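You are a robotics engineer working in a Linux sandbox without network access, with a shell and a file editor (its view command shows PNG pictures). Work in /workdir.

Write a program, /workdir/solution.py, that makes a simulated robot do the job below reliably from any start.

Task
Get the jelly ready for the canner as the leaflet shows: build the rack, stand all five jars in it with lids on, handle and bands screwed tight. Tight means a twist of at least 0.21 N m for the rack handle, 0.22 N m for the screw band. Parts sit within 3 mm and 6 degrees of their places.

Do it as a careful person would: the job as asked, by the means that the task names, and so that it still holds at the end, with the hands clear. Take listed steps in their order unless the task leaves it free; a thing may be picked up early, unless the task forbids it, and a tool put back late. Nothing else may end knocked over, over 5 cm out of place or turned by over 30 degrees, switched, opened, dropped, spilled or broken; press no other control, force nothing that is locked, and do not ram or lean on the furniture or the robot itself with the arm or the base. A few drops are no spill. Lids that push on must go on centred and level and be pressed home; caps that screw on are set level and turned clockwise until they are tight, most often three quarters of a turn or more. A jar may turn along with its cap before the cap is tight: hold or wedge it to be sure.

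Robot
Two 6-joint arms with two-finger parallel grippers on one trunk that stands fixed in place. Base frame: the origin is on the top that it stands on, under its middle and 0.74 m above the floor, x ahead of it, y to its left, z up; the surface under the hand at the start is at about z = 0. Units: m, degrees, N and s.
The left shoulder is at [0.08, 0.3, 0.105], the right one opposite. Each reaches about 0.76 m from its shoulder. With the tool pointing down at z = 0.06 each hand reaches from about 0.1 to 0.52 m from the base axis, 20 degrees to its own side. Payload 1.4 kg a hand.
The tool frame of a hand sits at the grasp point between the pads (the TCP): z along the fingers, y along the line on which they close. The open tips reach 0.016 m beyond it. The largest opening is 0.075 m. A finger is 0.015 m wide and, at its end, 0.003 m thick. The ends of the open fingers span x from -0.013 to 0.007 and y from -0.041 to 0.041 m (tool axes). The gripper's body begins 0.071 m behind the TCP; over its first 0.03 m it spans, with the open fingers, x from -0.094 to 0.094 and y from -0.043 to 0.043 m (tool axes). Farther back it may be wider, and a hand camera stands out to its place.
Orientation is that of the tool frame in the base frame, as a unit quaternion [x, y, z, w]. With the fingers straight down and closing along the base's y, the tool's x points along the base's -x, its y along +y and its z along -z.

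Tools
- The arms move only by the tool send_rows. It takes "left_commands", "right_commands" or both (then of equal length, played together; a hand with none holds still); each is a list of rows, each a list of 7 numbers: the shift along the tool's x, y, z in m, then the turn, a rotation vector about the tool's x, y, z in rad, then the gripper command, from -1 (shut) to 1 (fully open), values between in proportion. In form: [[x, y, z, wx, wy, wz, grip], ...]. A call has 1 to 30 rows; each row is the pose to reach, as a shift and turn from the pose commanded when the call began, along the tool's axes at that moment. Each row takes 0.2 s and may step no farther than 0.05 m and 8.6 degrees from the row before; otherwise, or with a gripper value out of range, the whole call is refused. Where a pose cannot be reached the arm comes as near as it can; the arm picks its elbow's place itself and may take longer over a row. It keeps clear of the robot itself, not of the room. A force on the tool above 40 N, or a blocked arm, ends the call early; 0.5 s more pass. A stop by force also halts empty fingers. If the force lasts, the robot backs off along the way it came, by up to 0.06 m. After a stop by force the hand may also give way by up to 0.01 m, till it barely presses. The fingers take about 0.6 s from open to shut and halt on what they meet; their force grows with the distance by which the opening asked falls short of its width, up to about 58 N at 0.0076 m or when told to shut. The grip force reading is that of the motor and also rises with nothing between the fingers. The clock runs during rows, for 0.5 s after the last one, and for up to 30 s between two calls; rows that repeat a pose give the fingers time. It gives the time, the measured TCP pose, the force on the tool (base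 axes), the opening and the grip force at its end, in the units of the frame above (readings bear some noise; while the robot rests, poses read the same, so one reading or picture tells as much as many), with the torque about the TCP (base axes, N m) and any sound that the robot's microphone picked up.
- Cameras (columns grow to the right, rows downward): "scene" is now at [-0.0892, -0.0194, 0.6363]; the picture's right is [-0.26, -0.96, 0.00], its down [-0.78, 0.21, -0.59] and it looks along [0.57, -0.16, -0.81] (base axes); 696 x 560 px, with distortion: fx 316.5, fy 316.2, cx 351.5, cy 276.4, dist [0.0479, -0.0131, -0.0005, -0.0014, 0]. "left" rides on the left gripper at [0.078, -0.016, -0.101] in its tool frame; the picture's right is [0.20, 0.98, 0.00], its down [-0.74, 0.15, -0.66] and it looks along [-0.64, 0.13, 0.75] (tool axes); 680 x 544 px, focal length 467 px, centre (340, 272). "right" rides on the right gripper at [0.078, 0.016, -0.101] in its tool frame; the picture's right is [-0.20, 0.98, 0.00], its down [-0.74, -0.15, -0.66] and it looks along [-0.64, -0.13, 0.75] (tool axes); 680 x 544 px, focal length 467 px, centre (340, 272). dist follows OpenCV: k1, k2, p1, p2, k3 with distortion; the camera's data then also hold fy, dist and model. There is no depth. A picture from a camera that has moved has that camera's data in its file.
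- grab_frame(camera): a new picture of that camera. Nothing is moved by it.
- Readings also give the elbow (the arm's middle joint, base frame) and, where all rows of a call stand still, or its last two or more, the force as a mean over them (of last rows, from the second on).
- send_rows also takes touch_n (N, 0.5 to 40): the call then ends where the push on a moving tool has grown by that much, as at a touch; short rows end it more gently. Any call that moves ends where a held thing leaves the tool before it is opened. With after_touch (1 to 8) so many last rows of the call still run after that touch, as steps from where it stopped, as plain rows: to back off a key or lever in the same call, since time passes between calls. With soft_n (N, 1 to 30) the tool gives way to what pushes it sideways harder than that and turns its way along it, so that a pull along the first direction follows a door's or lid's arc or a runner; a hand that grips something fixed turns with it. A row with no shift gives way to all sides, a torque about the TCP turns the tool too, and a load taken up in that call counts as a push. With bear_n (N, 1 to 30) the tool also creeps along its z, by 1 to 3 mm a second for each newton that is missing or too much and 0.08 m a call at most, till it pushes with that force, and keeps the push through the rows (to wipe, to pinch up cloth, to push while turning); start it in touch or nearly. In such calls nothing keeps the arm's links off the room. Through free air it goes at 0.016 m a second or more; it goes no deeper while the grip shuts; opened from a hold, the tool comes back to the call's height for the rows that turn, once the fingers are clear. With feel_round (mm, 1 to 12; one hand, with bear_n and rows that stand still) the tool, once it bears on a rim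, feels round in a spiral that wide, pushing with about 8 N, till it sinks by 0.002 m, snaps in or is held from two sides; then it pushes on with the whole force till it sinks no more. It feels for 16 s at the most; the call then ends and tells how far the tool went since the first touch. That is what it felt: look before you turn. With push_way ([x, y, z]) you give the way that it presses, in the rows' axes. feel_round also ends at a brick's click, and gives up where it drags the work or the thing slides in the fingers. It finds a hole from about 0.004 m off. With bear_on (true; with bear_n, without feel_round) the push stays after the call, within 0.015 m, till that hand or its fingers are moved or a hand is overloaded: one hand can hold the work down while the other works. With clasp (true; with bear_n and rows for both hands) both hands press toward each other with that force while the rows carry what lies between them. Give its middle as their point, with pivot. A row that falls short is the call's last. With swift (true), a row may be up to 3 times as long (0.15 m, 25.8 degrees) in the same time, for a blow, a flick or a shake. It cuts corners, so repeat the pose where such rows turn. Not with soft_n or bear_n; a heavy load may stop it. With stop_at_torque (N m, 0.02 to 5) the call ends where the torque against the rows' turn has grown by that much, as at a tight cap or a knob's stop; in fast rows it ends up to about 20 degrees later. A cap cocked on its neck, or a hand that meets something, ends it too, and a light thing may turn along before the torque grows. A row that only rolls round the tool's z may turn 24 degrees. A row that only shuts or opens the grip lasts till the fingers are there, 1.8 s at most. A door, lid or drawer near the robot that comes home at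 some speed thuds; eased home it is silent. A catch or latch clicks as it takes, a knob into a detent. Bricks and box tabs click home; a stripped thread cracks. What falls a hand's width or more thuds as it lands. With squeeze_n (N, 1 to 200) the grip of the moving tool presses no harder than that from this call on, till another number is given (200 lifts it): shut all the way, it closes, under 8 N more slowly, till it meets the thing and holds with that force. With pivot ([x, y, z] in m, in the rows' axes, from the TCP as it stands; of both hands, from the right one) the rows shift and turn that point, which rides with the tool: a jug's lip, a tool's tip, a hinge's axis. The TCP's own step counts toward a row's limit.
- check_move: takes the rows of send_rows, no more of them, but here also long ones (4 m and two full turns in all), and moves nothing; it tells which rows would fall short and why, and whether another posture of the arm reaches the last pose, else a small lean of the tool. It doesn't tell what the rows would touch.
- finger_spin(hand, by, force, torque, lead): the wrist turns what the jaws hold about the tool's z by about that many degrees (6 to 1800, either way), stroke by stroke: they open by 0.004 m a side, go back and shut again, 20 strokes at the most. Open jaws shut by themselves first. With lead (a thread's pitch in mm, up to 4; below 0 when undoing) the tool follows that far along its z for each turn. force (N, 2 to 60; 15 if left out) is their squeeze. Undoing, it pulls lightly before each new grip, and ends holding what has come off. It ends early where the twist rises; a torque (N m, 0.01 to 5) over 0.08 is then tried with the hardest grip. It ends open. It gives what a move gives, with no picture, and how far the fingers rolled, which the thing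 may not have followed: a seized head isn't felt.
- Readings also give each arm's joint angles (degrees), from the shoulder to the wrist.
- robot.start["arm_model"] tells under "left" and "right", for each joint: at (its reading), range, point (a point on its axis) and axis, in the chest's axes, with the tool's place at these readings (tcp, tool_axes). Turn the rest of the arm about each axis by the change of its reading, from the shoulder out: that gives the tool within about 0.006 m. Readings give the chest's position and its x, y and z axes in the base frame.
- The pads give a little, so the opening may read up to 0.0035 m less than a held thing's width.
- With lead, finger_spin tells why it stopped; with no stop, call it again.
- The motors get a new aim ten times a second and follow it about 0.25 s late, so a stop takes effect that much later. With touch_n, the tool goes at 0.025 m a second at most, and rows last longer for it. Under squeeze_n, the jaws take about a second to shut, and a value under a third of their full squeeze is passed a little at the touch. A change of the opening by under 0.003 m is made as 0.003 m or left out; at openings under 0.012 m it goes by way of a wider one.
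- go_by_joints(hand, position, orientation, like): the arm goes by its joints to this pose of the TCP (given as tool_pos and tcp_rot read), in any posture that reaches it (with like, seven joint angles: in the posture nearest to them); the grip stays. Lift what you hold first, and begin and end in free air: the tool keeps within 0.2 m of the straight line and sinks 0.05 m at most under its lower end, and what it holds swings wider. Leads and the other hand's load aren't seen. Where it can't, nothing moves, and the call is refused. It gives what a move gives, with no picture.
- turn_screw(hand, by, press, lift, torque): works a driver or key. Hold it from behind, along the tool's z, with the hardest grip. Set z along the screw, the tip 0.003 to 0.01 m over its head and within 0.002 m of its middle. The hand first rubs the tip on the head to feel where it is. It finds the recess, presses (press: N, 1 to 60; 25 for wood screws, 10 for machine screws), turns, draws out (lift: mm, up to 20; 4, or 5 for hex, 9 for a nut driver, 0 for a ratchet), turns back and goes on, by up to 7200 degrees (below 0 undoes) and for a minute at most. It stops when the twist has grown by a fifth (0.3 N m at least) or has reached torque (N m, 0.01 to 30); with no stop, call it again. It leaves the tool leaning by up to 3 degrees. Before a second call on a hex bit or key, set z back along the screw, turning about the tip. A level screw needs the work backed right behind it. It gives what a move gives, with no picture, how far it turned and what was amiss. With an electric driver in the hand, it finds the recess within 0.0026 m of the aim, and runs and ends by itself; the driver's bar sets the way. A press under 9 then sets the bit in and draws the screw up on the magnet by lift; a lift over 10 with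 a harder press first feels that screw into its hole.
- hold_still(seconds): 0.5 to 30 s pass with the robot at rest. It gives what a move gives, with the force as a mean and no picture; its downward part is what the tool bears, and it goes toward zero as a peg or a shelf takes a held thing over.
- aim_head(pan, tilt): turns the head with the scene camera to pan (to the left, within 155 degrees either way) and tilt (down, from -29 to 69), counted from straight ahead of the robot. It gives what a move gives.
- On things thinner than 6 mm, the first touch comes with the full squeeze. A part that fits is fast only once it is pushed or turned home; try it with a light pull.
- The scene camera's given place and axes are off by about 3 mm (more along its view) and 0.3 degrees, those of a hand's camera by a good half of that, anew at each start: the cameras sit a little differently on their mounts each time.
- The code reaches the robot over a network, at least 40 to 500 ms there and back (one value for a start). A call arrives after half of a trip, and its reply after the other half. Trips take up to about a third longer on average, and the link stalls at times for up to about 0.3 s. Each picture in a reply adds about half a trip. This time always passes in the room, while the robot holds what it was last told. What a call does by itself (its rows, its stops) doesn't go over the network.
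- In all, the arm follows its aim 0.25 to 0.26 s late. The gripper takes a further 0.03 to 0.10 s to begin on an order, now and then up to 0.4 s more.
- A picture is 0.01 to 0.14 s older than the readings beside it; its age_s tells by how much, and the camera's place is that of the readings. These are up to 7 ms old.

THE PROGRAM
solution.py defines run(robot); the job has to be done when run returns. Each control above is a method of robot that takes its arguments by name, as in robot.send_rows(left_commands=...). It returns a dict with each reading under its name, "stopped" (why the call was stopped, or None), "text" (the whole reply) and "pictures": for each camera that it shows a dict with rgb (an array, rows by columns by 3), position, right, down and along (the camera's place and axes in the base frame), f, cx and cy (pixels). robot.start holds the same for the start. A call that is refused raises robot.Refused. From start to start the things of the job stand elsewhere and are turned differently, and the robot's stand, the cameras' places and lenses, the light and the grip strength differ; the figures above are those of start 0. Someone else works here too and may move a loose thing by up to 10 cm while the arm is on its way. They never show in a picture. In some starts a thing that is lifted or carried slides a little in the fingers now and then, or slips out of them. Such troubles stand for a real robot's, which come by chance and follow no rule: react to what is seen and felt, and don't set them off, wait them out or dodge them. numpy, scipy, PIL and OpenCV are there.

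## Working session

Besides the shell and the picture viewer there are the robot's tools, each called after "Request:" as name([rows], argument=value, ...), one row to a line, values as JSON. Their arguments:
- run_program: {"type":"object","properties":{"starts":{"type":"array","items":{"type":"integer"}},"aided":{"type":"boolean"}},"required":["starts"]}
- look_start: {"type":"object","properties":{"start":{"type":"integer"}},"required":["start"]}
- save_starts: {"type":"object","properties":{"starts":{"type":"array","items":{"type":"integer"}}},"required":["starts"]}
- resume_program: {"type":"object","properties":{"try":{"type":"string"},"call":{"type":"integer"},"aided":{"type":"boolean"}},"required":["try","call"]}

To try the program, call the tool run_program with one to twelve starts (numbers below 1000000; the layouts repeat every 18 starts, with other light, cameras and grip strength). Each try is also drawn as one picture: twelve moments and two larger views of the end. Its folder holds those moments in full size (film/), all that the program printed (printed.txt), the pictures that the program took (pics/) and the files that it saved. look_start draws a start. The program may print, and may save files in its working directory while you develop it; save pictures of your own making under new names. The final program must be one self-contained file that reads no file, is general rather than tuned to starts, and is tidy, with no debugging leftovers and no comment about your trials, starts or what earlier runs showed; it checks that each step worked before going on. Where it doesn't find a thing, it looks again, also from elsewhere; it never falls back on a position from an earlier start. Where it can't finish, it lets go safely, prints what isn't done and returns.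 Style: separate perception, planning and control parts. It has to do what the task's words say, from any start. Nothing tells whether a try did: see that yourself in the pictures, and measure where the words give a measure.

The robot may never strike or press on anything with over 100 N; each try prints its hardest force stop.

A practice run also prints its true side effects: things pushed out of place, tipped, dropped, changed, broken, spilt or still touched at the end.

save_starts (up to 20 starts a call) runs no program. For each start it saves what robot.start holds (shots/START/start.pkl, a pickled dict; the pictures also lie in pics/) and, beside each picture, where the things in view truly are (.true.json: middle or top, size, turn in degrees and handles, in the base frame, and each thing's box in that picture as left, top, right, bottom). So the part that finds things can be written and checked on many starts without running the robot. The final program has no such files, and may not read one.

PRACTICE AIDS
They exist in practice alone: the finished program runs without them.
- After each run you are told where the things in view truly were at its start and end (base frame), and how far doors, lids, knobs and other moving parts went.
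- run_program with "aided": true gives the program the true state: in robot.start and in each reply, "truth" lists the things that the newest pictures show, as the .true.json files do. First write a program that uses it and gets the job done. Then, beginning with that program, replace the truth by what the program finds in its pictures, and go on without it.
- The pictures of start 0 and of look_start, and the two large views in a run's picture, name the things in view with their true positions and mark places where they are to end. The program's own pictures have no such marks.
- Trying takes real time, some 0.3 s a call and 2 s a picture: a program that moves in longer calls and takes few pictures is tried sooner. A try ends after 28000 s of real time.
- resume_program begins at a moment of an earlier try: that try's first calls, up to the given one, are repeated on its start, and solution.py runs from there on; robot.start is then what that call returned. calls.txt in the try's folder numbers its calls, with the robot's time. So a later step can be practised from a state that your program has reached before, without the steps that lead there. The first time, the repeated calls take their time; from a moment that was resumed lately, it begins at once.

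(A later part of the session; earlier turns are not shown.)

```bash
cd /workdir && cat dev/src/41_hand.py
```

```text
# ---------------------------------------------------------------------------
# Control: what a hand can do with a part
# ---------------------------------------------------------------------------

HARDEST_GRIP = 60
HANDLE_TWIST, BAND_TWIST = 0.3, 0.35    # N m as felt, well over what counts as tight

# A band goes on near side first: its tilt, and its shift away from the camera and up, from over the lid.
BAND_WAY = ((BAND_TILT, -0.0025, 0.008), (BAND_TILT, -0.0025, 0.0008), (BAND_TILT, 0.0025, 0.0005),
            (0, 0.002, -0.003), (0, 0, -0.007))


class Hand(Arm):
    def __init__(self, link, side, world):
        super().__init__(link, side)
        self.world = world
        self.cargo, self.grip = None, None    # the part that it holds, in tool axes, and how

    @property
    def foot(self):
        return self.cargo.frame[:3, 3]

    @property
    def carried(self):
        return self.tool @ self.cargo.frame

    @property
    def mover(self):
        return Mover(self.model, self.grip.width if self.cargo else self.opening, self.cargo)

    def holds(self, grip):
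        return abs(self.width + 0.001 - grip.width) < 0.0035

    # Getting about

    def go(self, tool, room=None):
        """Goes to a pose by a free route."""
        corners = self.mover.route(self.tool, tool, room or Room(self.world.columns()))
        if corners is None:
            raise Setback(f'the {self.side} arm finds no free way')
        note('go', legs=[round(100 * span(a, b)) for a, b in zip(corners, corners[1:])], to=tool)  #dev
        for a, b in zip(corners, corners[1:]):
            self.drive(a, b, span(a, b) / (0.032 if self.cargo else 0.042))
            if np.abs(self.q - b).max() > 0.04:
                note('ASTRAY', by=np.degrees(self.q - b))  #dev
                self.reset_aim()
                self.drive(self.q, b, 2)

    def park(self):
        if travel(self.tool, parked(self.side)) > 0.08:
            self.go(parked(self.side))

    def retreat(self, far=0.035):
        """Draws the fingers back along their length, as far as the arm can."""
        for tool in (backed(self.tool, far * share) for share in (1, 0.7, 0.4)):
            if self.model.joints(tool, 0) is not None:
                return self.move(tool)

    # Taking up and setting down

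    def close_on(self, part, grip, tool, squeeze):
        """Goes the last of the way and grips. Returns the part's pose in tool axes."""
        for _ in range(2):
            self.move(tool, 0.01)
            if np.linalg.norm(gap(self.tool, tool)[:3]) < 0.002:
                break
        before = self.tool  #dev
        self.shut(squeeze)
        note('shut', width=self.width * 1e3, miss=gap(tool, before), moved=gap(before, self.tool))  #dev
        if not self.holds(grip):
            raise Setback(f'the fingers missed the {part.kind.name}')
        held = inverse(self.tool) @ part.frame
        return shifted(held, -apply(held, grip.height * UP) * (0, 1, 0))

    def take(self, part, grip, tool, backs=(APPROACH, APPROACH / 2)):
        """Comes up to a part, looking at it from these distances, and grips it."""
        self.opening = grip.opening
        self.go(backed(tool, backs[0]))
        for count in range(5):
            before, seen = part.frame, locate(self.look(), self.world, part, 0.008 if count else 0.02)
            if seen is None:
                self.world.lose(part)
                raise Setback(f'the {part.kind.name} is not where it was')
            part.frame, part.sure, tool = seen, True, seen @ inverse(before) @ tool
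            if seen[:3, 2] @ before[:3, 2] < 0.85 or part.kind is LID and seen[2, 3] < before[2, 3] - 0.006:
                raise Setback(f'the {part.kind.name} lies otherwise than it seemed to')
            if count >= len(backs) - 1 and distance(*(apply(f, grip.height * UP) for f in (before, seen))) < 0.004:
                break
            room = Room(self.world.columns(part))
            if part in self.world.loose and self.mover.crowding(backed(tool, 0, 0.004), room)[0] > 1:
                better = stance(self.model, part.kind, grip, Spot(seen, empty=False), inverse(seen) @ tool, room)[1]
                tool = tool if better is None else better
            self.go(backed(tool, backs[min(count + 1, len(backs) - 1)]))
        self.cargo, self.grip = Part(part.kind, self.close_on(part, grip, tool, grip.squeeze)), grip
        self.load = part.kind.weight
        self.world.take(part)

    def lift(self):
        """Raises the cargo from where it stood or lay, and clear of the stud or the rings if that was in the rack."""
        if self.world.in_rack(self.carried[:3, 3]):
            self.move(backed(self.tool, 0, max(self.cargo.kind.entry + HOVER - self.carried[2, 3], 0.01)), 0.008)
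        else:
            self.move(lifted(self.carried, self.tool), 0.012)

    def see_cargo(self):
        """Looks how the cargo sits in the fingers. Returns the view with the cargo masked, or None if that's hidden."""
        view = self.look()
        if not self.holds(self.grip):
            raise Setback(f'the {self.cargo.kind.name} has slipped')
        hide_nearer(view, [part for part in self.world.racked() if part.kind is HANDLE], self.carried[:3, 3])
        if (held := locate_in_hand(view, self.tool, self.cargo, self.grip)) is None:
            return None
        self.cargo.frame = held
        hide_part(view, Part(self.cargo.kind, self.carried))
        return view

    def over(self, frame, height):
        """The tool's pose from which the shoulder alone would lower the cargo by this height into that pose."""
        q = self.model.joints(frame @ inverse(self.cargo.frame), 0)
        if q is None:
            raise Setback(f'the place for the {self.cargo.kind.name} is out of reach')
        return self.model.tool(self.landing(q, self.foot, frame[2, 3] + height))

    def facing(self, spot, room):
        """The pose that the cargo is to take at a spot: that way round which suits the arm."""
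        tool = stance(self.model, self.cargo.kind, self.grip, spot, inverse(self.cargo.frame), room)[1]
        if tool is None:
            raise Setback(f'no room to put the {self.cargo.kind.name} down')
        return tool @ self.cargo.frame

    def let_go(self):
        self.cargo, self.load = None, 0.0
        self.press(0)
        self.open(self.grip.opening)
        self.retreat()

    def set_down(self, spot):
        """Brings the cargo to a resting spot and lowers it till it stands."""
        kind, frame = self.cargo.kind, self.facing(spot, Room(self.world.columns()))
        self.go(self.over(frame, 0.025))
        self.see_cargo()
        self.move(self.over(frame, HOVER))
        self.lower(self.foot, frame[2, 3] - 0.008)
        note('set down', at=self.carried, truth=(kind, frame))  #dev
        self.world.loose.append(Part(kind, frame, sure=True))
        self.let_go()

    def abandon(self):
        """Lowers the cargo onto whatever is below it and lets go."""
        with suppress(Setback):
            self.lower(self.foot, -0.005, touch_n=6)
        self.let_go()

    # Putting into the rack

    def aim_at(self, place, spin):
        """Hovers with the cargo till it and its place show in line. Returns the pose in which it is to enter."""
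        world, kind = self.world, self.cargo.kind
        rise, hover = pose(place=(kind.entry - kind.seat) * UP), HOVER + 0.012 * (kind is BAND)
        entry = world.rack @ world.seat(kind, place) @ rise @ spin
        for count in range(5):
            tool = self.over(entry, hover)
            if travel(self.tool, tool) > 0.03:
                self.go(tool)
            else:
                self.move(tool)
            if (view := self.see_cargo()) is None or (seat := locate_seat(view, world, kind, place)) is None:
                hover += 0.005
                continue
            entry = levelled(seat @ rise) @ spin
            miss = gap(self.model.tool(self.landing(self.q, self.foot, entry[2, 3])) @ self.cargo.frame, entry)
            note('aim', miss=miss)  #dev
            if count > 2 or np.linalg.norm(miss[:3]) < 0.0025 and np.linalg.norm(miss[3:]) < 0.03:
                return entry
        raise Setback(f"the {kind.name} or its place doesn't show")

    def feel_down(self, entry, depth):
        """Lowers the cargo through its entry pose, by that depth at most. Returns how far it has gone in."""
        self.trim(self.foot, entry[:3, 3], self.cargo.kind.slack)
        sunk = entry[2, 3] - self.lower(self.foot, entry[2, 3] - depth)
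        note('lowered', sunk=1e3 * sunk, off=1e3 * (self.carried - entry)[:2, 3], truth=(self.cargo.kind, entry))  #dev
        return sunk

    def slide_in(self, entry):
        """Lowers the cargo onto the stud or into its ring. Returns whether it went all the way."""
        depth = self.cargo.kind.entry - self.cargo.kind.seat
        if self.feel_down(entry, 0.01) < 0.005:
            return False
        self.move(shifted(entry, -depth * UP) @ inverse(self.cargo.frame), 0.006)
        self.press(3)
        note('slid', above=1e3 * (self.carried[2, 3] - entry[2, 3] + depth))  #dev
        if self.carried[2, 3] < entry[2, 3] - depth + 0.0035:
            return True
        self.move(backed(entry @ inverse(self.cargo.frame), 0, 0.005), 0.006)
        return False

    def lay_on(self, entry):
        """Lowers the lid till it, or a fingertip beside it, is on the jar's rim. Returns whether that is so."""
        return self.feel_down(entry, 0.006) > -0.004

    def start_on(self, entry):
        """Sets the handle on the stud and gives it a first turn. Returns whether it stands on the thread."""
        self.feel_down(entry, 0.009)
        self.turn(entry, -FIRST_TURN, push=-5 * UP)
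        self.press(1)
        rack = None if (view := self.see_cargo()) is None else locate_rack(view, self.world)
        stud = entry[:3, 3] if rack is None else apply(rack, STUD_TOP * UP)
        note('turned on', foot=(self.carried[:3, 3] - stud) * 1e3, truth=(HANDLE, entry))  #dev
        if distance(self.carried[:3, 3], stud) < 0.002:
            return True
        self.turn(entry, FIRST_TURN + 0.1, push=0 * UP)
        return False

    def tilt_on(self, entry):
        """Works the band over its lid. Returns whether it has sunk onto the jar's thread."""
        level = entry @ inverse(self.cargo.frame)
        away = np.cross(level[:3, 1], UP)
        keys = [shifted(tipped(level, entry[:3, 3], tilt), out * away + up * UP) for tilt, out, up in BAND_WAY]
        self.move(keys[0], 0.01)
        for start, end in zip(keys, keys[1:]):
            self.pass_through([blend(start, end, part) for part in (0.25, 0.5, 0.75, 1)])
        note('tilted on', foot=1e3 * (self.carried - entry)[:3, 3], truth=(BAND, entry))  #dev
        return self.carried[2, 3] < entry[2, 3] - 0.0045

    def put_in(self, place, room):
        """Brings the cargo to its place in the rack and lets go once it sits there."""
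        world, kind = self.world, self.cargo.kind
        seat = world.rack @ world.seat(kind, place)
        spin = inverse(seat) @ self.facing(Spot(seat, place), room)
        enter = {HANDLE: self.start_on, LID: self.lay_on, BAND: self.tilt_on}.get(kind, self.slide_in)
        for _ in range(4):
            if enter(self.aim_at(place, spin)):
                world.put(kind, place)
                return self.let_go()
            self.move(self.model.tool(self.landing(self.q, self.foot, self.carried[2, 3] + 0.012)), 0.006)
        raise Setback(f"the {kind.name} doesn't go into its place")

    # Screwing

    def sight(self, part, place):
        """Looks where a part in the rack stands now. Returns whether it shows."""
        if (seen := locate_racked(self.look(), self.world, part.kind.shape, part.frame, place)) is not None:
            part.frame = pose(part.frame[:3, :3], seen[:3, 3])
        return seen is not None

    def stroke(self, part, hold, halts, push):
        """Grips a part in the rack and turns it clockwise, halting at these angles to feel the twist.

        Lets go and returns True as soon as that has been high twice; else it turns back for the next stroke."""
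        grip, made, high = part.kind.grips[0], 0, 0
        self.close_on(part, grip, part.frame @ hold, HARDEST_GRIP)
        start = self.tool
        for angle in halts:
            self.turn(part.frame, made - angle, turned(start, part.frame, -made), -push * UP)
            made, high = angle, (high + 1) * (self.twist_about(part.frame) > HANDLE_TWIST)
            note('stroke', deg=np.degrees(made), z=part.frame[2, 3] * 1e3, twist=self.twist_about(part.frame), force=self.force, truth=(part.kind, part.frame), truth2=('plate', part.frame))  #dev
            if high == 2:
                break
        self.press(0)
        self.open(grip.width + TURNING_PLAY)
        if high < 2:
            self.turn(part.frame, made, backed(turned(part.frame @ hold, part.frame, -made), 0.008))
        return high == 2


def wring(twister, holder):
    """Turns the band of a jar that both hands hold till both feel it tight. Returns whether they did."""
    for _ in range(14):
        start, jar = twister.tool, twister.carried
        idle = np.array([hand.twist_about(jar) for hand in (twister, holder)])
        for angle in np.linspace(0, TWIST, 12)[1:]:
            twister.pass_through([turned(start, jar, -angle)], 0 * UP)
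            felt = np.abs([hand.twist_about(jar) for hand in (twister, holder)] - idle)
            note('wring', deg=np.degrees(angle), felt=felt, idle=idle, force=np.r_[twister.force, holder.force], w=1e3 * np.array([twister.width, holder.width]), truth=(BAND, jar), truth2=(JAR, jar))  #dev
            if felt.min() > BAND_TWIST:
                twister.press(0)
                return True
        twister.press(0)
        twister.open(twister.grip.width + TURNING_PLAY)
        twister.move(start)
        twister.shut(HARDEST_GRIP)
    return False
```

```bash
cd /workdir && cat dev/src/50_job.py
```

```text
# ---------------------------------------------------------------------------
# The job
# ---------------------------------------------------------------------------

ATTEMPTS, MOST_SETBACKS = 6, 40    # for one step in a row, and in all
FREE_RUN, MOST_RUN = np.radians([1100, 2400])    # turning of the handle: till it may get tight, and at most
RUN_DOWN = np.radians(450)    # what a band takes from the top of its thread to the lid


class Job:
    def __init__(self, robot):
        self.link, self.world = Link(robot), World()
        self.hands = {side: Hand(self.link, side, self.world) for side in SIDES}
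        self.head_home = self.head = tuple(robot.start['head pan, tilt'])
        self.setbacks = 0
        self.shunned = Counter()    # extra costs of the grasps that have failed

    @property
    def planner(self):
        return Planner(self.world, {side: hand.model for side, hand in self.hands.items()}, self.shunned)

    def use(self, side):
        """One hand, with the other out of its way."""
        self.hands[opposite(side)].park()
        return self.hands[side]

    # Looking about

    def head_view(self, pan=0, tilt=0):
        aim = self.head_home[0] + pan, min(self.head_home[1] + tilt, 68)
        if aim != self.head:
            self.head = aim
            self.link.call('aim_head', pan=aim[0], tilt=aim[1])
        view = View(self.link.picture('scene'))
        hide_robot(view, self.hands.values())
        return view

    def head_views(self):
        yield from (self.head_view(*aim) for aim in ((0, 0), (30, 8), (-30, 8), (0, -15)))

    def hand_views(self, side, tools, room):
        for tool in tools:
            if self.hands[side].mover.crowding(tool, room)[0] < 2:
                self.use(side).go(tool, room)
                yield self.hands[side].look()

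    def rack_views(self):
        """Views of the rack by the nearer hand."""
        middle = self.world.rack[:3, 3]
        side = min(SIDES, key=lambda side: distance(BASES[side], middle))
        yield from self.hand_views(side, plate_lookouts(self.hands[side].model, middle), Room(self.world.columns()))

    def all_views(self):
        """Views of the table, the likeliest to show something new first."""
        heads = self.head_views()
        for chosen, count in ((slice(1), 1), (slice(1, None), 3)):
            for hand in self.hands.values():
                hand.park()
            yield from itertools.islice(heads, count)
            for side, hand in self.hands.items():
                yield from self.hand_views(side, list(lookouts(hand.model))[chosen], Room(self.world.columns()))
        yield from self.rack_views()

    def search(self, kinds):
        """Looks about till no part of these kinds is missing."""
        views = self.all_views()
        while any(map(self.world.missing, kinds)):
            if (view := next(views, None)) is None:
                self.world.ghosts.clear()
                break
            self.world.update(view)
            note('survey', world=self.world)  #dev

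    def find_rack(self):
        """Looks afresh where the rack stands and how it is turned. Returns the view that showed it."""
        for hand in self.hands.values():
            hand.park()
        self.world.follow_plate(self.head_view())
        for view in self.rack_views():
            if locate_rack(view, self.world, wide=True) is not None:
                return view
        raise Setback("the rack doesn't show")

    # Getting ready

    def clear_view(self):
        """Lifts the hands and swings the arms aside."""
        for swing in (0, 1):
            for hand in self.hands.values():
                q = solve_joints(hand.side, parked(hand.side)) * (swing, 1, 1, 1, 1, 1)
                hand.drive(hand.q, q, 5 + 9 * swing)

    def find_table(self):
        for view in self.head_views():
            if self.world.find_furniture(view):
                self.world.update(view)
                note('survey', world=self.world)  #dev
                return
        raise Setback("the rack plate, the mats or the leaflet don't show")

    def calibrate(self):
        """Finds out, by looking at the plate in several postures, where the hands and their cameras truly are."""
        middle, sightings, guesses = self.world.rack[:3, 3], [], {}
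        room = Room([(outline, radius + 0.015, height + 0.025) for outline, radius, height in self.world.columns()])
        for side, hand in self.hands.items():
            views, count = [], len(sightings)
            for view in self.hand_views(side, plate_lookouts(hand.model, middle), room):
                views.append(view)
                if sighting := sight_plate(view, middle):
                    read = solve_joints(side, view.told @ inverse(camera_mount(side)))
                    sightings.append(dict(side=side, read=read, ways=hand.ways.copy(), plate=sighting[0]))
            hand.go(parked(side), room)
            if len(sightings) < count + 4 or (mount := find_mount(side, views)) is None:
                self.find_table()
                raise Setback(f"the {side} hand's camera doesn't show the plate and the fingers well enough")
            guesses[side] = ArmModel(side, mount, hand.model.home)
        models, plate, errors = calibrate(sightings, guesses, middle)
        note('calibrated', errors=errors * 1e3, moved=(plate[:2, 3] - middle[:2]) * 1e3, truth=('plate', plate))  #dev
        if errors.max() > 0.004:
            self.find_table()
            raise Setback('the sightings of the plate disagree')
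        for side, hand in self.hands.items():
            hand.model = models[side]
        self.world.rack = plate @ RACK_ON_PLATE

    # The steps of the leaflet

    def install(self, kind):
        """Gets one more part of a kind into the rack, by way of resting spots if need be."""
        world = self.world
        for _ in range(5):
            world.update(self.head_view())
            self.search([kind])
            if (hop := self.planner.next_hop(kind, world.open_places(kind))) is None:
                world.doubt(kind)
                raise Setback(f'no {kind.name} is within reach')
            note('HOP', kind.name, hop=hop)  #dev
            hand, hop.part.frame, place = self.use(hop.side), hop.frame, hop.spot.place
            with self.trying(kind, hop.side, hop.lean):
                hand.take(hop.part, hop.grip, hop.tool)
                hand.lift()
                if place is None:
                    hand.set_down(hop.spot)
                else:
                    hand.put_in(place, self.planner.seat_room(kind, place))
                    return self.check_seat(hand.look(), kind, place)
        raise Setback(f'the {kind.name} gets no nearer to its place')

    @contextmanager
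    def trying(self, *grasp_key):
        """Makes a grasp less likely to be chosen again if what is done with it fails."""
        try:
            yield
        except Setback:
            self.shunned[grasp_key] += 0.6
            raise

    def check_seat(self, view, kind, place):
        """Makes sure that a part sits well in the rack. One that doesn't counts as loose again."""
        world = self.world
        off = measure_seated(view, world, kind, place)
        note('SEATED', kind.name, place=place, off=off, truth=(kind, world.rack @ world.seat(kind, place)), truth2=(JAR if kind in (LID, BAND) else 'plate', world.rack @ world.seat(kind, place)))  #dev
        clamped = kind.count == 1 and (HANDLE, 0) in world.placed
        if not clamped and not sits_well(kind, off):
            world.unseat(kind, place)
            raise Setback(f"the {kind.name} doesn't sit well")

    def reach_for(self, kind, place):
        """Brings a hand to a part in the rack that is to be turned.

        Returns the hand, the part, the tool's pose in its frame and the angle of a stroke."""
        part = Part(kind, self.world.rack @ self.world.placed[kind, place])
        if (turning := self.planner.turning(kind, place, part.frame)) is None:
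            raise Setback(f'no room to turn the {kind.name}')
        side, tool, angle = turning
        note('TURNING', side, deg=np.degrees(angle), q=np.degrees(solve_joints(side, tool)))  #dev
        hand = self.use(side)
        hand.opening = kind.grips[0].width + TURNING_PLAY
        hold = inverse(part.frame) @ tool
        for back in (0.025, 0.01):
            hand.go(backed(part.frame @ hold, back))
            if not hand.sight(part, place):
                raise Setback(f"the {kind.name} doesn't show in its place")
        return hand, part, hold, angle

    def tighten_handle(self, place):
        """Screws the handle down, feeling for the twist, and bearing on the plate so that it doesn't turn along."""
        hand, part, hold, angle = self.reach_for(HANDLE, place)
        while self.world.handle_turn < MOST_RUN:
            near_end = self.world.handle_turn + angle > FREE_RUN
            halts = np.linspace(0, angle, int(angle / 0.18) + 2 if near_end else 3)[1:]
            self.world.handle_turn += angle
            if hand.stroke(part, hold, halts, 14 if near_end else 6):
                note('HANDLE TIGHT', total=np.degrees(self.world.handle_turn))  #dev
                self.world.tight.add((HANDLE, place))
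                hand.retreat(0.025)
                return self.check_seat(self.find_rack(), DIVIDER, place)
            hand.sight(part, place)
        raise Setback("the handle doesn't get tight")

    def run_down(self, place):
        """Screws a band down as far as it goes before the jar turns along."""
        hand, part, hold, angle = self.reach_for(BAND, place)
        count, top = int(np.ceil(RUN_DOWN / angle)), part.frame[2, 3]
        for done in range(1, 2 * count):
            hand.stroke(part, hold, [RUN_DOWN / count], 8)
            hand.sight(part, place)
            if done >= count and part.frame[2, 3] < max(top - 0.0028, JAR.seat + BAND_ON_JAR + 0.001):
                note('RUN DOWN', top=1e3 * top, now=1e3 * part.frame[2, 3], strokes=done)  #dev
                self.world.seal(place, part.frame)
                return hand.retreat(0.025)
        self.world.unseat(BAND, place)
        raise Setback("the band hasn't caught its thread")

    def tighten_band(self, place):
        """Lifts a jar by its band, tightens that while the other hand holds the glass, and stands the jar back."""
        world = self.world
        jar = Part(SEALED_JAR, world.rack @ world.placed[SEALED_JAR, place])
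        room = self.planner.seat_room(SEALED_JAR, place)
        for side, lean, tool in self.planner.lifts(place)[:5]:
            if meeting := self.planner.meeting(side, inverse(tool) @ jar.frame, room):
                break
        else:
            raise Setback('the hands find no place to meet')
        note('LIFT', side, lean=lean, q=np.degrees(solve_joints(side, tool)), meet=meeting[0] @ inverse(tool) @ jar.frame)  #dev
        twister, holder = self.use(side), self.hands[opposite(side)]
        with self.trying(SEALED_JAR, side, lean):
            twister.take(jar, SEALED_JAR.grips[0], tool, (0.03,))
            del world.placed[SEALED_JAR, place]
            twister.lift()
            twister.go(meeting[0])
            self.hold_glass(holder, twister, meeting[1])
            if not wring(twister, holder):
                raise Setback("the band doesn't get tight")
            world.tight.add((SEALED_JAR, place))
            self.withdraw(holder)
            twister.put_in(place, room)
        self.check_seat(twister.look(), SEALED_JAR, place)

    def hold_glass(self, holder, carrier, hold):
        """Grips the jar that the other hand carries."""
        carrier.see_cargo()
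        jar = Part(SEALED_JAR, carrier.carried)
        holder.opening = GLASS_GRIP.opening
        holder.go(backed(jar.frame @ hold, APPROACH), self.room_beside(carrier))
        for back in (APPROACH / 2, 0):
            if (seen := locate_carried(holder.look(), carrier, jar.frame)) is not None:
                jar.frame = seen
            if back:
                holder.move(backed(jar.frame @ hold, back))
        holder.close_on(jar, GLASS_GRIP, jar.frame @ hold, GLASS_GRIP.squeeze)

    def room_beside(self, hand):
        return Room(self.world.columns(), hand.mover.body(hand.tool, hand.q))

    def withdraw(self, hand):
        """Takes an empty hand away from whatever it is at, and parks it."""
        if travel(hand.tool, parked(hand.side)) > 0.08:
            if hand.opening < hand.width - 0.003:
                hand.press(0)
                hand.open(min(hand.width + 0.02, FULL_OPENING))
            hand.retreat(APPROACH)
            hand.go(parked(hand.side), self.room_beside(self.hands[opposite(hand.side)]))

    # Setbacks

    def recover(self):
        """Sets down what a hand still holds and gets both arms out of the way."""
        for hand in self.hands.values():
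            if hand.cargo and hand.opening:
                hand.shut(hand.grip.squeeze)
            if hand.cargo and not hand.holds(hand.grip):
                self.world.upset.add(hand.cargo.kind)
                hand.cargo, hand.load = None, 0.0
        for hand in sorted(self.hands.values(), key=lambda hand: hand.cargo is not None):
            if hand.cargo:
                with suppress(Setback):
                    hand.lift()
                if (spot := self.planner.nearest_rest(hand.side, hand.cargo, hand.grip)) is None:
                    raise Setback(f'no room to set the {hand.cargo.kind.name} down')
                hand.set_down(spot)
            self.withdraw(hand)

    def attempt(self, step, *arguments):
        """Tries a step. Returns whether it has worked."""
        try:
            step(*arguments)
        except Setback as setback:
            self.setbacks += 1
            print(f'Setback: {setback}.')
            note('SETBACK', str(setback), trace=True)  #dev
            return False
        return True

    def persist(self, step):
        return any(self.attempt(step) for _ in range(ATTEMPTS))

    def steps_left(self):
        """The steps that can be taken now, in the leaflet's order."""
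        screwing = {HANDLE: self.tighten_handle, BAND: self.run_down, SEALED_JAR: self.tighten_band}
        for kind in (SEALED_JAR, *KINDS):
            yield from ((screwing[kind], place) for place in self.world.not_tight(kind))
            if self.world.open_places(kind):
                yield self.install, kind

    def work(self):
        self.clear_view()
        if not (self.persist(self.find_table) and self.persist(self.calibrate)):
            return
        self.attempt(self.search, KINDS)
        failures = Counter()
        while step := next((step for step in self.steps_left() if failures[step] < ATTEMPTS), None):
            if self.attempt(*step):
                del failures[step]
                continue
            failures[step] += 1
            if self.setbacks > MOST_SETBACKS or not self.persist(self.recover):
                return
            if failures[step] % 2 == 0:
                self.attempt(self.find_rack)

    def finish(self):
        """Lets go, clears the hands and says what is left undone."""
        if self.world.rack is not None and not self.attempt(self.recover):
            for hand in self.hands.values():
                if hand.cargo:
                    self.attempt(hand.abandon)
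            self.attempt(self.recover)
        undone = self.world.undone()
        print('Not done: ' + '; '.join(undone) + '.' if undone else 'The rack is built and all five jars are sealed.')


def run(robot):
    job = Job(robot)
    watch(job)  #dev
    job.attempt(job.work)
    job.finish()
```

```bash
cd /workdir && cat dev/src/31_plan.py
```

```text
# ---------------------------------------------------------------------------
# Planning: grasps, and the hops by which a part gets to its place
# ---------------------------------------------------------------------------

CROWDING_COSTS = (0, 0.7, 2.5, 7)
HOP_COST = 3.0
APPROACH, HOVER, TURNING_PLAY = 0.06, 0.016, 0.01
BAND_TILT, TWIST, FIRST_TURN = np.radians([9, 33, 70])
END_FOR_END = pose(rot((0, np.pi, 0)), 0.026 * UP)    # the spacer is the same either way up


@dataclass
class Spot:
    """A pose for a part: its place in the rack if that has a number, else somewhere outside it."""

    frame: np.ndarray
    place: int = None
    cost: float = 0.0
    empty: bool = True    # the part is yet to be lowered onto it


@dataclass
class Hop:
    """One arm takes a part, which lies at `frame`, and brings it to a spot."""

    part: Part
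    frame: np.ndarray
    side: str
    grip: Grip
    lean: float
    tool: np.ndarray
    spot: Spot
    cost: float


def grasp(grip, lean, phase=0):
    """The tool's pose in the frame of a part that it holds."""
    return backed(tool_pose(grip.height * UP, np.radians(phase), np.radians(lean)), grip.depth)


def turned(tool, frame, angle):
    """The tool's pose after the part at `frame` has been turned about its axis."""
    return frame @ pose(rot(UP * angle)) @ inverse(frame) @ tool


def tipped(tool, centre, angle):
    """The tool's pose when it leans farther by turning about a point."""
    return pose(rot(-angle * tool[:3, 1]), centre) @ shifted(tool, -centre)


def lifted(frame, tool):
    """The tool's pose after it has lifted a part from where it stood or lay."""
    return backed(tool, 0, 0.025) if abs(frame[2, 2]) > 0.7 else backed(tool, 0.02, 0.012)


def picking_poses(frame, tool):
    return [backed(tool, 0, 0.004), backed(tool, APPROACH), backed(tool, APPROACH / 2), lifted(frame, tool)]


def seating_poses(kind, frame, tool):
    poses = [backed(tool, 0, 0.002), backed(tool, 0, kind.entry - kind.seat + HOVER), backed(tool, 0.035)]
    if kind is HANDLE:
        poses += [backed(turned(tool, frame, -FIRST_TURN * part), 0, 0.005) for part in (0.35, 0.7, 1.05)]
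    if kind is BAND:
        poses.append(backed(tipped(tool, frame[:3, 3], BAND_TILT), 0, 0.01))
    return poses


def strain(q, tool):
    """How awkward a posture is."""
    spare = np.minimum(q - JOINT_LOW, JOINT_HIGH - q)
    return 0.25 * q[5] ** 2 + 0.6 * q[4] ** 2 + 3 * tool[2, 1] ** 2 + 5 * np.sum(np.maximum(0.25 - spare, 0))


def stance(model, kind, grip, spot, hold, room):
    """The cost and the tool pose of the best way round to hold a part so at a spot."""
    mover, options, best = Mover(model, grip.opening, looking=True), [], (np.inf, None)
    for k in range(kind.folds):
        tool = spot.frame @ pose(rot(UP * 2 * np.pi * k / kind.folds)) @ hold
        if abs(tool[2, 1]) < 0.52 and (q := model.joints(tool, 0.07)) is not None:
            if not spot.empty or shoulder_lever(model.side, q, spot.frame[:3, 3]) > 0.12:
                options.append((strain(q, tool), k, tool))
    for cost, _, tool in sorted(options):
        worst = 0
        for passed in picking_poses(spot.frame, tool) if spot.place is None else seating_poses(kind, spot.frame, tool):
            if worst >= len(CROWDING_COSTS) or cost + CROWDING_COSTS[worst] >= best[0]:
                break
            worst = max(worst, mover.crowding(passed, room, 0.04)[0])
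        if worst < len(CROWDING_COSTS) and cost + CROWDING_COSTS[worst] < best[0]:
            best = cost + CROWDING_COSTS[worst], tool
    return best


def parked(side):
    """A pose in which an arm hides nothing of the work from the head."""
    return forward(side, np.radians([112 * np.sign(BASES[side][1]), 10, -15, -15, 0, 0]))


def lookouts(model):
    """Poses from which a hand's camera sees the table, first of all what the arm's base hides from the head."""
    base = BASES[model.side]
    for radius, height, lean in ((0.15, 0.15, -0.12), (0.34, 0.2, 0.35)):
        for swing in np.radians([60, 5, -50]) * np.sign(base[1]):
            tools = (tool_pose(base + (radius + more) * heading(swing) + height * UP, swing, lean + more)
                     for more in np.arange(0, 0.1, 0.01))
            yield from itertools.islice((tool for tool in tools if model.joints(tool, 0.05) is not None), 1)


def plate_lookouts(model, middle):
    """Unlike postures in which a hand's camera sees the plate."""
    toward, far = bearing(middle - BASES[model.side]), distance(middle, BASES[model.side])
    for turn, back, height, lean in ((0, 0.14, 0.17, 10), (-55, 0.08, 0.16, 12), (-30, 0.04, 0.15, 25), (0, 0.18, 0.21, 25),
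                                     (30, 0.04, 0.15, 25), (55, 0.08, 0.16, 12), (0, 0.08, 0.14, 5)):
        yaw = toward + np.radians(turn) * min(1, 0.3 / far) ** 1.5
        tools = (pose(rot(np.radians(lean + 40 * more) * heading(toward - np.pi / 2)) @ tool_pose(0, yaw)[:3, :3],
                      middle - (back + more) * heading(yaw) + height * UP) for more in np.arange(0, 0.3, 0.01))
        yield from itertools.islice((tool for tool in tools if model.joints(tool, 0.05) is not None), 1)


class Planner:
    def __init__(self, world, models, shunned):
        self.world, self.models, self.shunned = world, models, shunned

    def seat_room(self, kind, place):
        """The room without what belongs in this place."""
        return Room(self.world.columns(skip=place) if kind.count > 1 else self.world.columns(without=kind))

    def free_points(self, room, radius, count):
        """Level spots near the rack that have free space of this radius and more round them."""
        world, sides = self.world, [mat[1, 3] for mat in self.world.mats]
        free = cv2.distanceTransform((room.tops[-1] < MAT_TOP + 1e-3).view(np.uint8), cv2.DIST_L2, 5) * Room.CELL
        points = np.array([(x, y, 0) for x in np.arange(0.13, world.leaflet[0, 3] - 0.05, 0.015)
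                           for y in np.arange(min(sides) - 0.1, max(sides) + 0.1, 0.015)])
        from_rack = np.hypot(*(points - world.rack[:3, 3])[:, :2].T)
        spare = np.minimum(free[room.cells(points)], from_rack - PLATE_RADIUS) - radius
        chosen = []
        for k in np.argsort(from_rack - 2 * np.minimum(spare, 0.05)):
            if (len(chosen) < count and spare[k] > 0.02 and abs(world.inside_mat(points[k])) > min(radius, 0.045) + 0.012
                    and all(distance(points[k], other) > 0.065 for other in chosen)):
                chosen.append(points[k] + world.ground(points[k]) * UP)
        return chosen

    def rests(self, part, room):
        """Spots where a part may be set down on its way. A lid is best taken up again from a puck."""
        kind = part.kind
        if kind is LID:
            spots = [Spot(pose(place=puck * (1, 1, 0) + (PUCK_TOP + 0.002) * UP)) for puck in self.world.pucks
                     if all(distance(puck, other.middle) > 0.045 for other in self.world.loose if other is not part)]
            return spots + [Spot(shifted(LID.falls[0], point), cost=6) for point in self.free_points(room, 0.022, 4)]
        spots = [Spot(pose(place=point), cost=2 * (kind is HANDLE))
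                 for point in self.free_points(room, kind.hull[0][0], 14)]
        if kind in (SPACER, HANDLE) or kind is BAND and BAND in self.world.upset:
            half = kind.hull[-1][2] / 2
            spots += [Spot(shifted(rest, point), cost=1 + 4 * (kind is BAND))
                      for point in self.free_points(room, max(half, kind.hull[0][0]) + 0.01, 5)
                      for rest in lying(half, kind.hull[-1][0], range(0, 360, 45))]
        return spots

    def nearest_rest(self, side, cargo, grip):
        """The best spot for setting down what a hand holds, or None."""
        room = Room(self.world.columns())
        options = [(stance(self.models[side], cargo.kind, grip, spot, inverse(cargo.frame), room)[0] + spot.cost, spot)
                   for spot in self.rests(cargo, room)]
        return min((option for option in options if option[0] < np.inf), key=first, default=(0, None))[1]

    def holds(self, kind, spot, room):
        """For each arm and grasp, the cost and the tool pose of holding a part at this spot."""
        found = {}
        for side, grip in itertools.product(SIDES, kind.grips if spot.place is None else kind.grips[:1]):
            if distance(spot.frame[:3, 3], BASES[side]) > 0.72:
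                continue
            for lean, phase in itertools.product(grip.leans, range(0, 360 // kind.folds, 12)):
                hold = grasp(grip, lean, phase)
                if (kind.shape.contains(apply(hold, hand_points(side, grip.width + 0.003))).any()
                        or spot.place is not None and not kind.seat_leans[0] <= lean <= kind.seat_leans[1]):
                    continue
                cost, tool = stance(self.models[side], kind, grip, spot, hold, room)
                if tool is not None:
                    slant = np.arccos(min(-tool[2, 2], 1)) if spot.place is None else 1.5 * np.radians(lean)
                    found[side, grip, lean, phase] = cost + spot.cost + slant ** 2 + self.shunned[kind, side, lean], tool
        return found

    def next_hop(self, kind, places):
        """The first hop of the cheapest way to get one of the loose parts of a kind into one of these places."""
        parts = [part for part in self.world.loose if part.kind is kind]
        rooms = {part: Room(self.world.columns(part)) for part in parts}
        picks = [(part, frame, self.holds(kind, Spot(frame, empty=False), rooms[part])) for part in parts
                 for frame in [part.frame] + [part.frame @ END_FOR_END] * (kind is SPACER)]
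        picks, onward = [pick for pick in picks if pick[2]], {}
        for place in places:
            spot = Spot(self.world.rack @ self.world.seat(kind, place), place)
            self.merge(onward, spot, self.holds(kind, spot, self.seat_room(kind, place)), 0)
        best = self.cheapest(picks, onward)
        if not picks or best and best.cost < 2 * HOP_COST:
            return best
        part = min(picks, key=lambda pick: min(map(first, pick[2].values())))[0]
        rests = [(spot, self.holds(kind, spot, rooms[part])) for spot in self.rests(part, rooms[part])]
        for _ in range(3):
            before = dict(onward)
            for spot, holds in rests:
                rest = min((cost + before[key][0] for key, (cost, _) in holds.items() if key in before), default=np.inf)
                self.merge(onward, spot, holds, rest + HOP_COST)
        by_rests = self.cheapest([pick for pick in picks if pick[0] is part], onward)
        return min(filter(None, (best, by_rests)), key=lambda hop: hop.cost, default=None)

    @staticmethod
    def merge(onward, spot, holds, rest):
        """Notes this spot as the one to go to with each grasp for which it is the cheapest so far."""
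        for key, (cost, _) in holds.items():
            if cost + rest < onward.get(key, (np.inf,))[0]:
                onward[key] = cost + rest, spot

    @staticmethod
    def cheapest(picks, onward):
        hops = [Hop(part, frame, *key[:3], tool, onward[key][1], cost + onward[key][0])
                for part, frame, holds in picks for key, (cost, tool) in holds.items() if key in onward]
        return min(hops, key=lambda hop: hop.cost, default=None)

    def turning(self, kind, place, frame):
        """The arm, tool pose and angle for the longest clockwise strokes on a part in the rack, or None."""
        room, grip, options, step = self.seat_room(kind, place), kind.grips[0], [], np.pi / 18
        for side, lean in itertools.product(SIDES, LEANS):
            mover, looker = (Mover(self.models[side], grip.width + TURNING_PLAY, None, looking) for looking in (0, 1))
            tools = [turned(frame @ grasp(grip, lean), frame, -k * step) for k in range(36)]
            crowding = np.array([mover.crowding(tool, room, 0.07)[0] for tool in tools])
            for start, tool in enumerate(tools):
                at_start = max(looker.crowding(backed(tool, back), room, 0.07)[0] for back in (0.01, 0.025))
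                for count in range(3, 19 if kind is HANDLE else 10):
                    if (worst := max(at_start, np.roll(crowding, -start)[:count + 1].max())) >= len(CROWDING_COSTS):
                        break
                    middle = tools[(start + count // 2) % 36]
                    cost = (25 / count + CROWDING_COSTS[int(worst)] + 2 * np.radians(lean) ** 2
                            + strain(mover.model.joints(middle), middle))
                    options.append((cost, side, tool, count * step))
        return min(options, key=first)[1:] if options else None

    def lifts(self, place):
        """The arms, leans and tool poses that can take a sealed jar out of its ring, the best first."""
        spot = Spot(self.world.rack @ self.world.placed[SEALED_JAR, place], place)
        holds = self.holds(SEALED_JAR, spot, self.seat_room(SEALED_JAR, place))
        return [(side, lean, tool) for (side, _, lean, _), (_, tool) in sorted(holds.items(), key=lambda h: h[1][0])]

    def meeting(self, side, held, room):
        """Where one hand can twist a jar's band while the other holds its glass.

        Returns the first one's pose and the other's in the jar's frame, or None."""
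        other, width = opposite(side), SEALED_JAR.grips[0].width + TURNING_PLAY
        twister, bare = Mover(self.models[side], width, Part(SEALED_JAR, held)), Mover(self.models[side], width)
        holder, best = Mover(self.models[other], FULL_OPENING), (0.012, None)
        for z, tilt, x, y in itertools.product((0.08, 0.11, 0.14), (35, 50), (0.2, 0.16, 0.24, 0.28),
                                               (0.06, 0.12, 0, -0.06)):
            foot = np.array([x, np.sign(BASES[side][1]) * y, z])
            toward = bearing(foot - BASES[other])
            jar = pose(rot(np.radians(tilt) * heading(toward + np.pi / 2)), foot)
            for lean in (85, 70):
                hold = jar @ grasp(GLASS_GRIP, lean + tilt, np.degrees(toward))
                crowding, q = holder.crowding(hold, room, 0.15)
                if crowding or holder.crowding(backed(hold, APPROACH), room, 0.1)[0]:
                    continue
                body = cKDTree(holder.body(hold, q))
                for spin in np.radians(range(0, 360, 20)):
                    tools = [turned(jar @ inverse(held), jar, spin - angle) for angle in (0, TWIST / 2, TWIST)]
                    states = [twister.crowding(tool, room, 0.1) for tool in tools]
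                    if not any(crowding for crowding, _ in states):
                        arms = np.vstack([bare.body(tool, q) for tool, (_, q) in zip(tools, states)])
                        between = min(body.query(arms, distance_upper_bound=0.04)[0].min(), 0.04)
                        best = max(best, (between, (tools[0], inverse(tools[0] @ held) @ hold)), key=first)
            if best[0] > 0.026:
                break
        return best[1]
```

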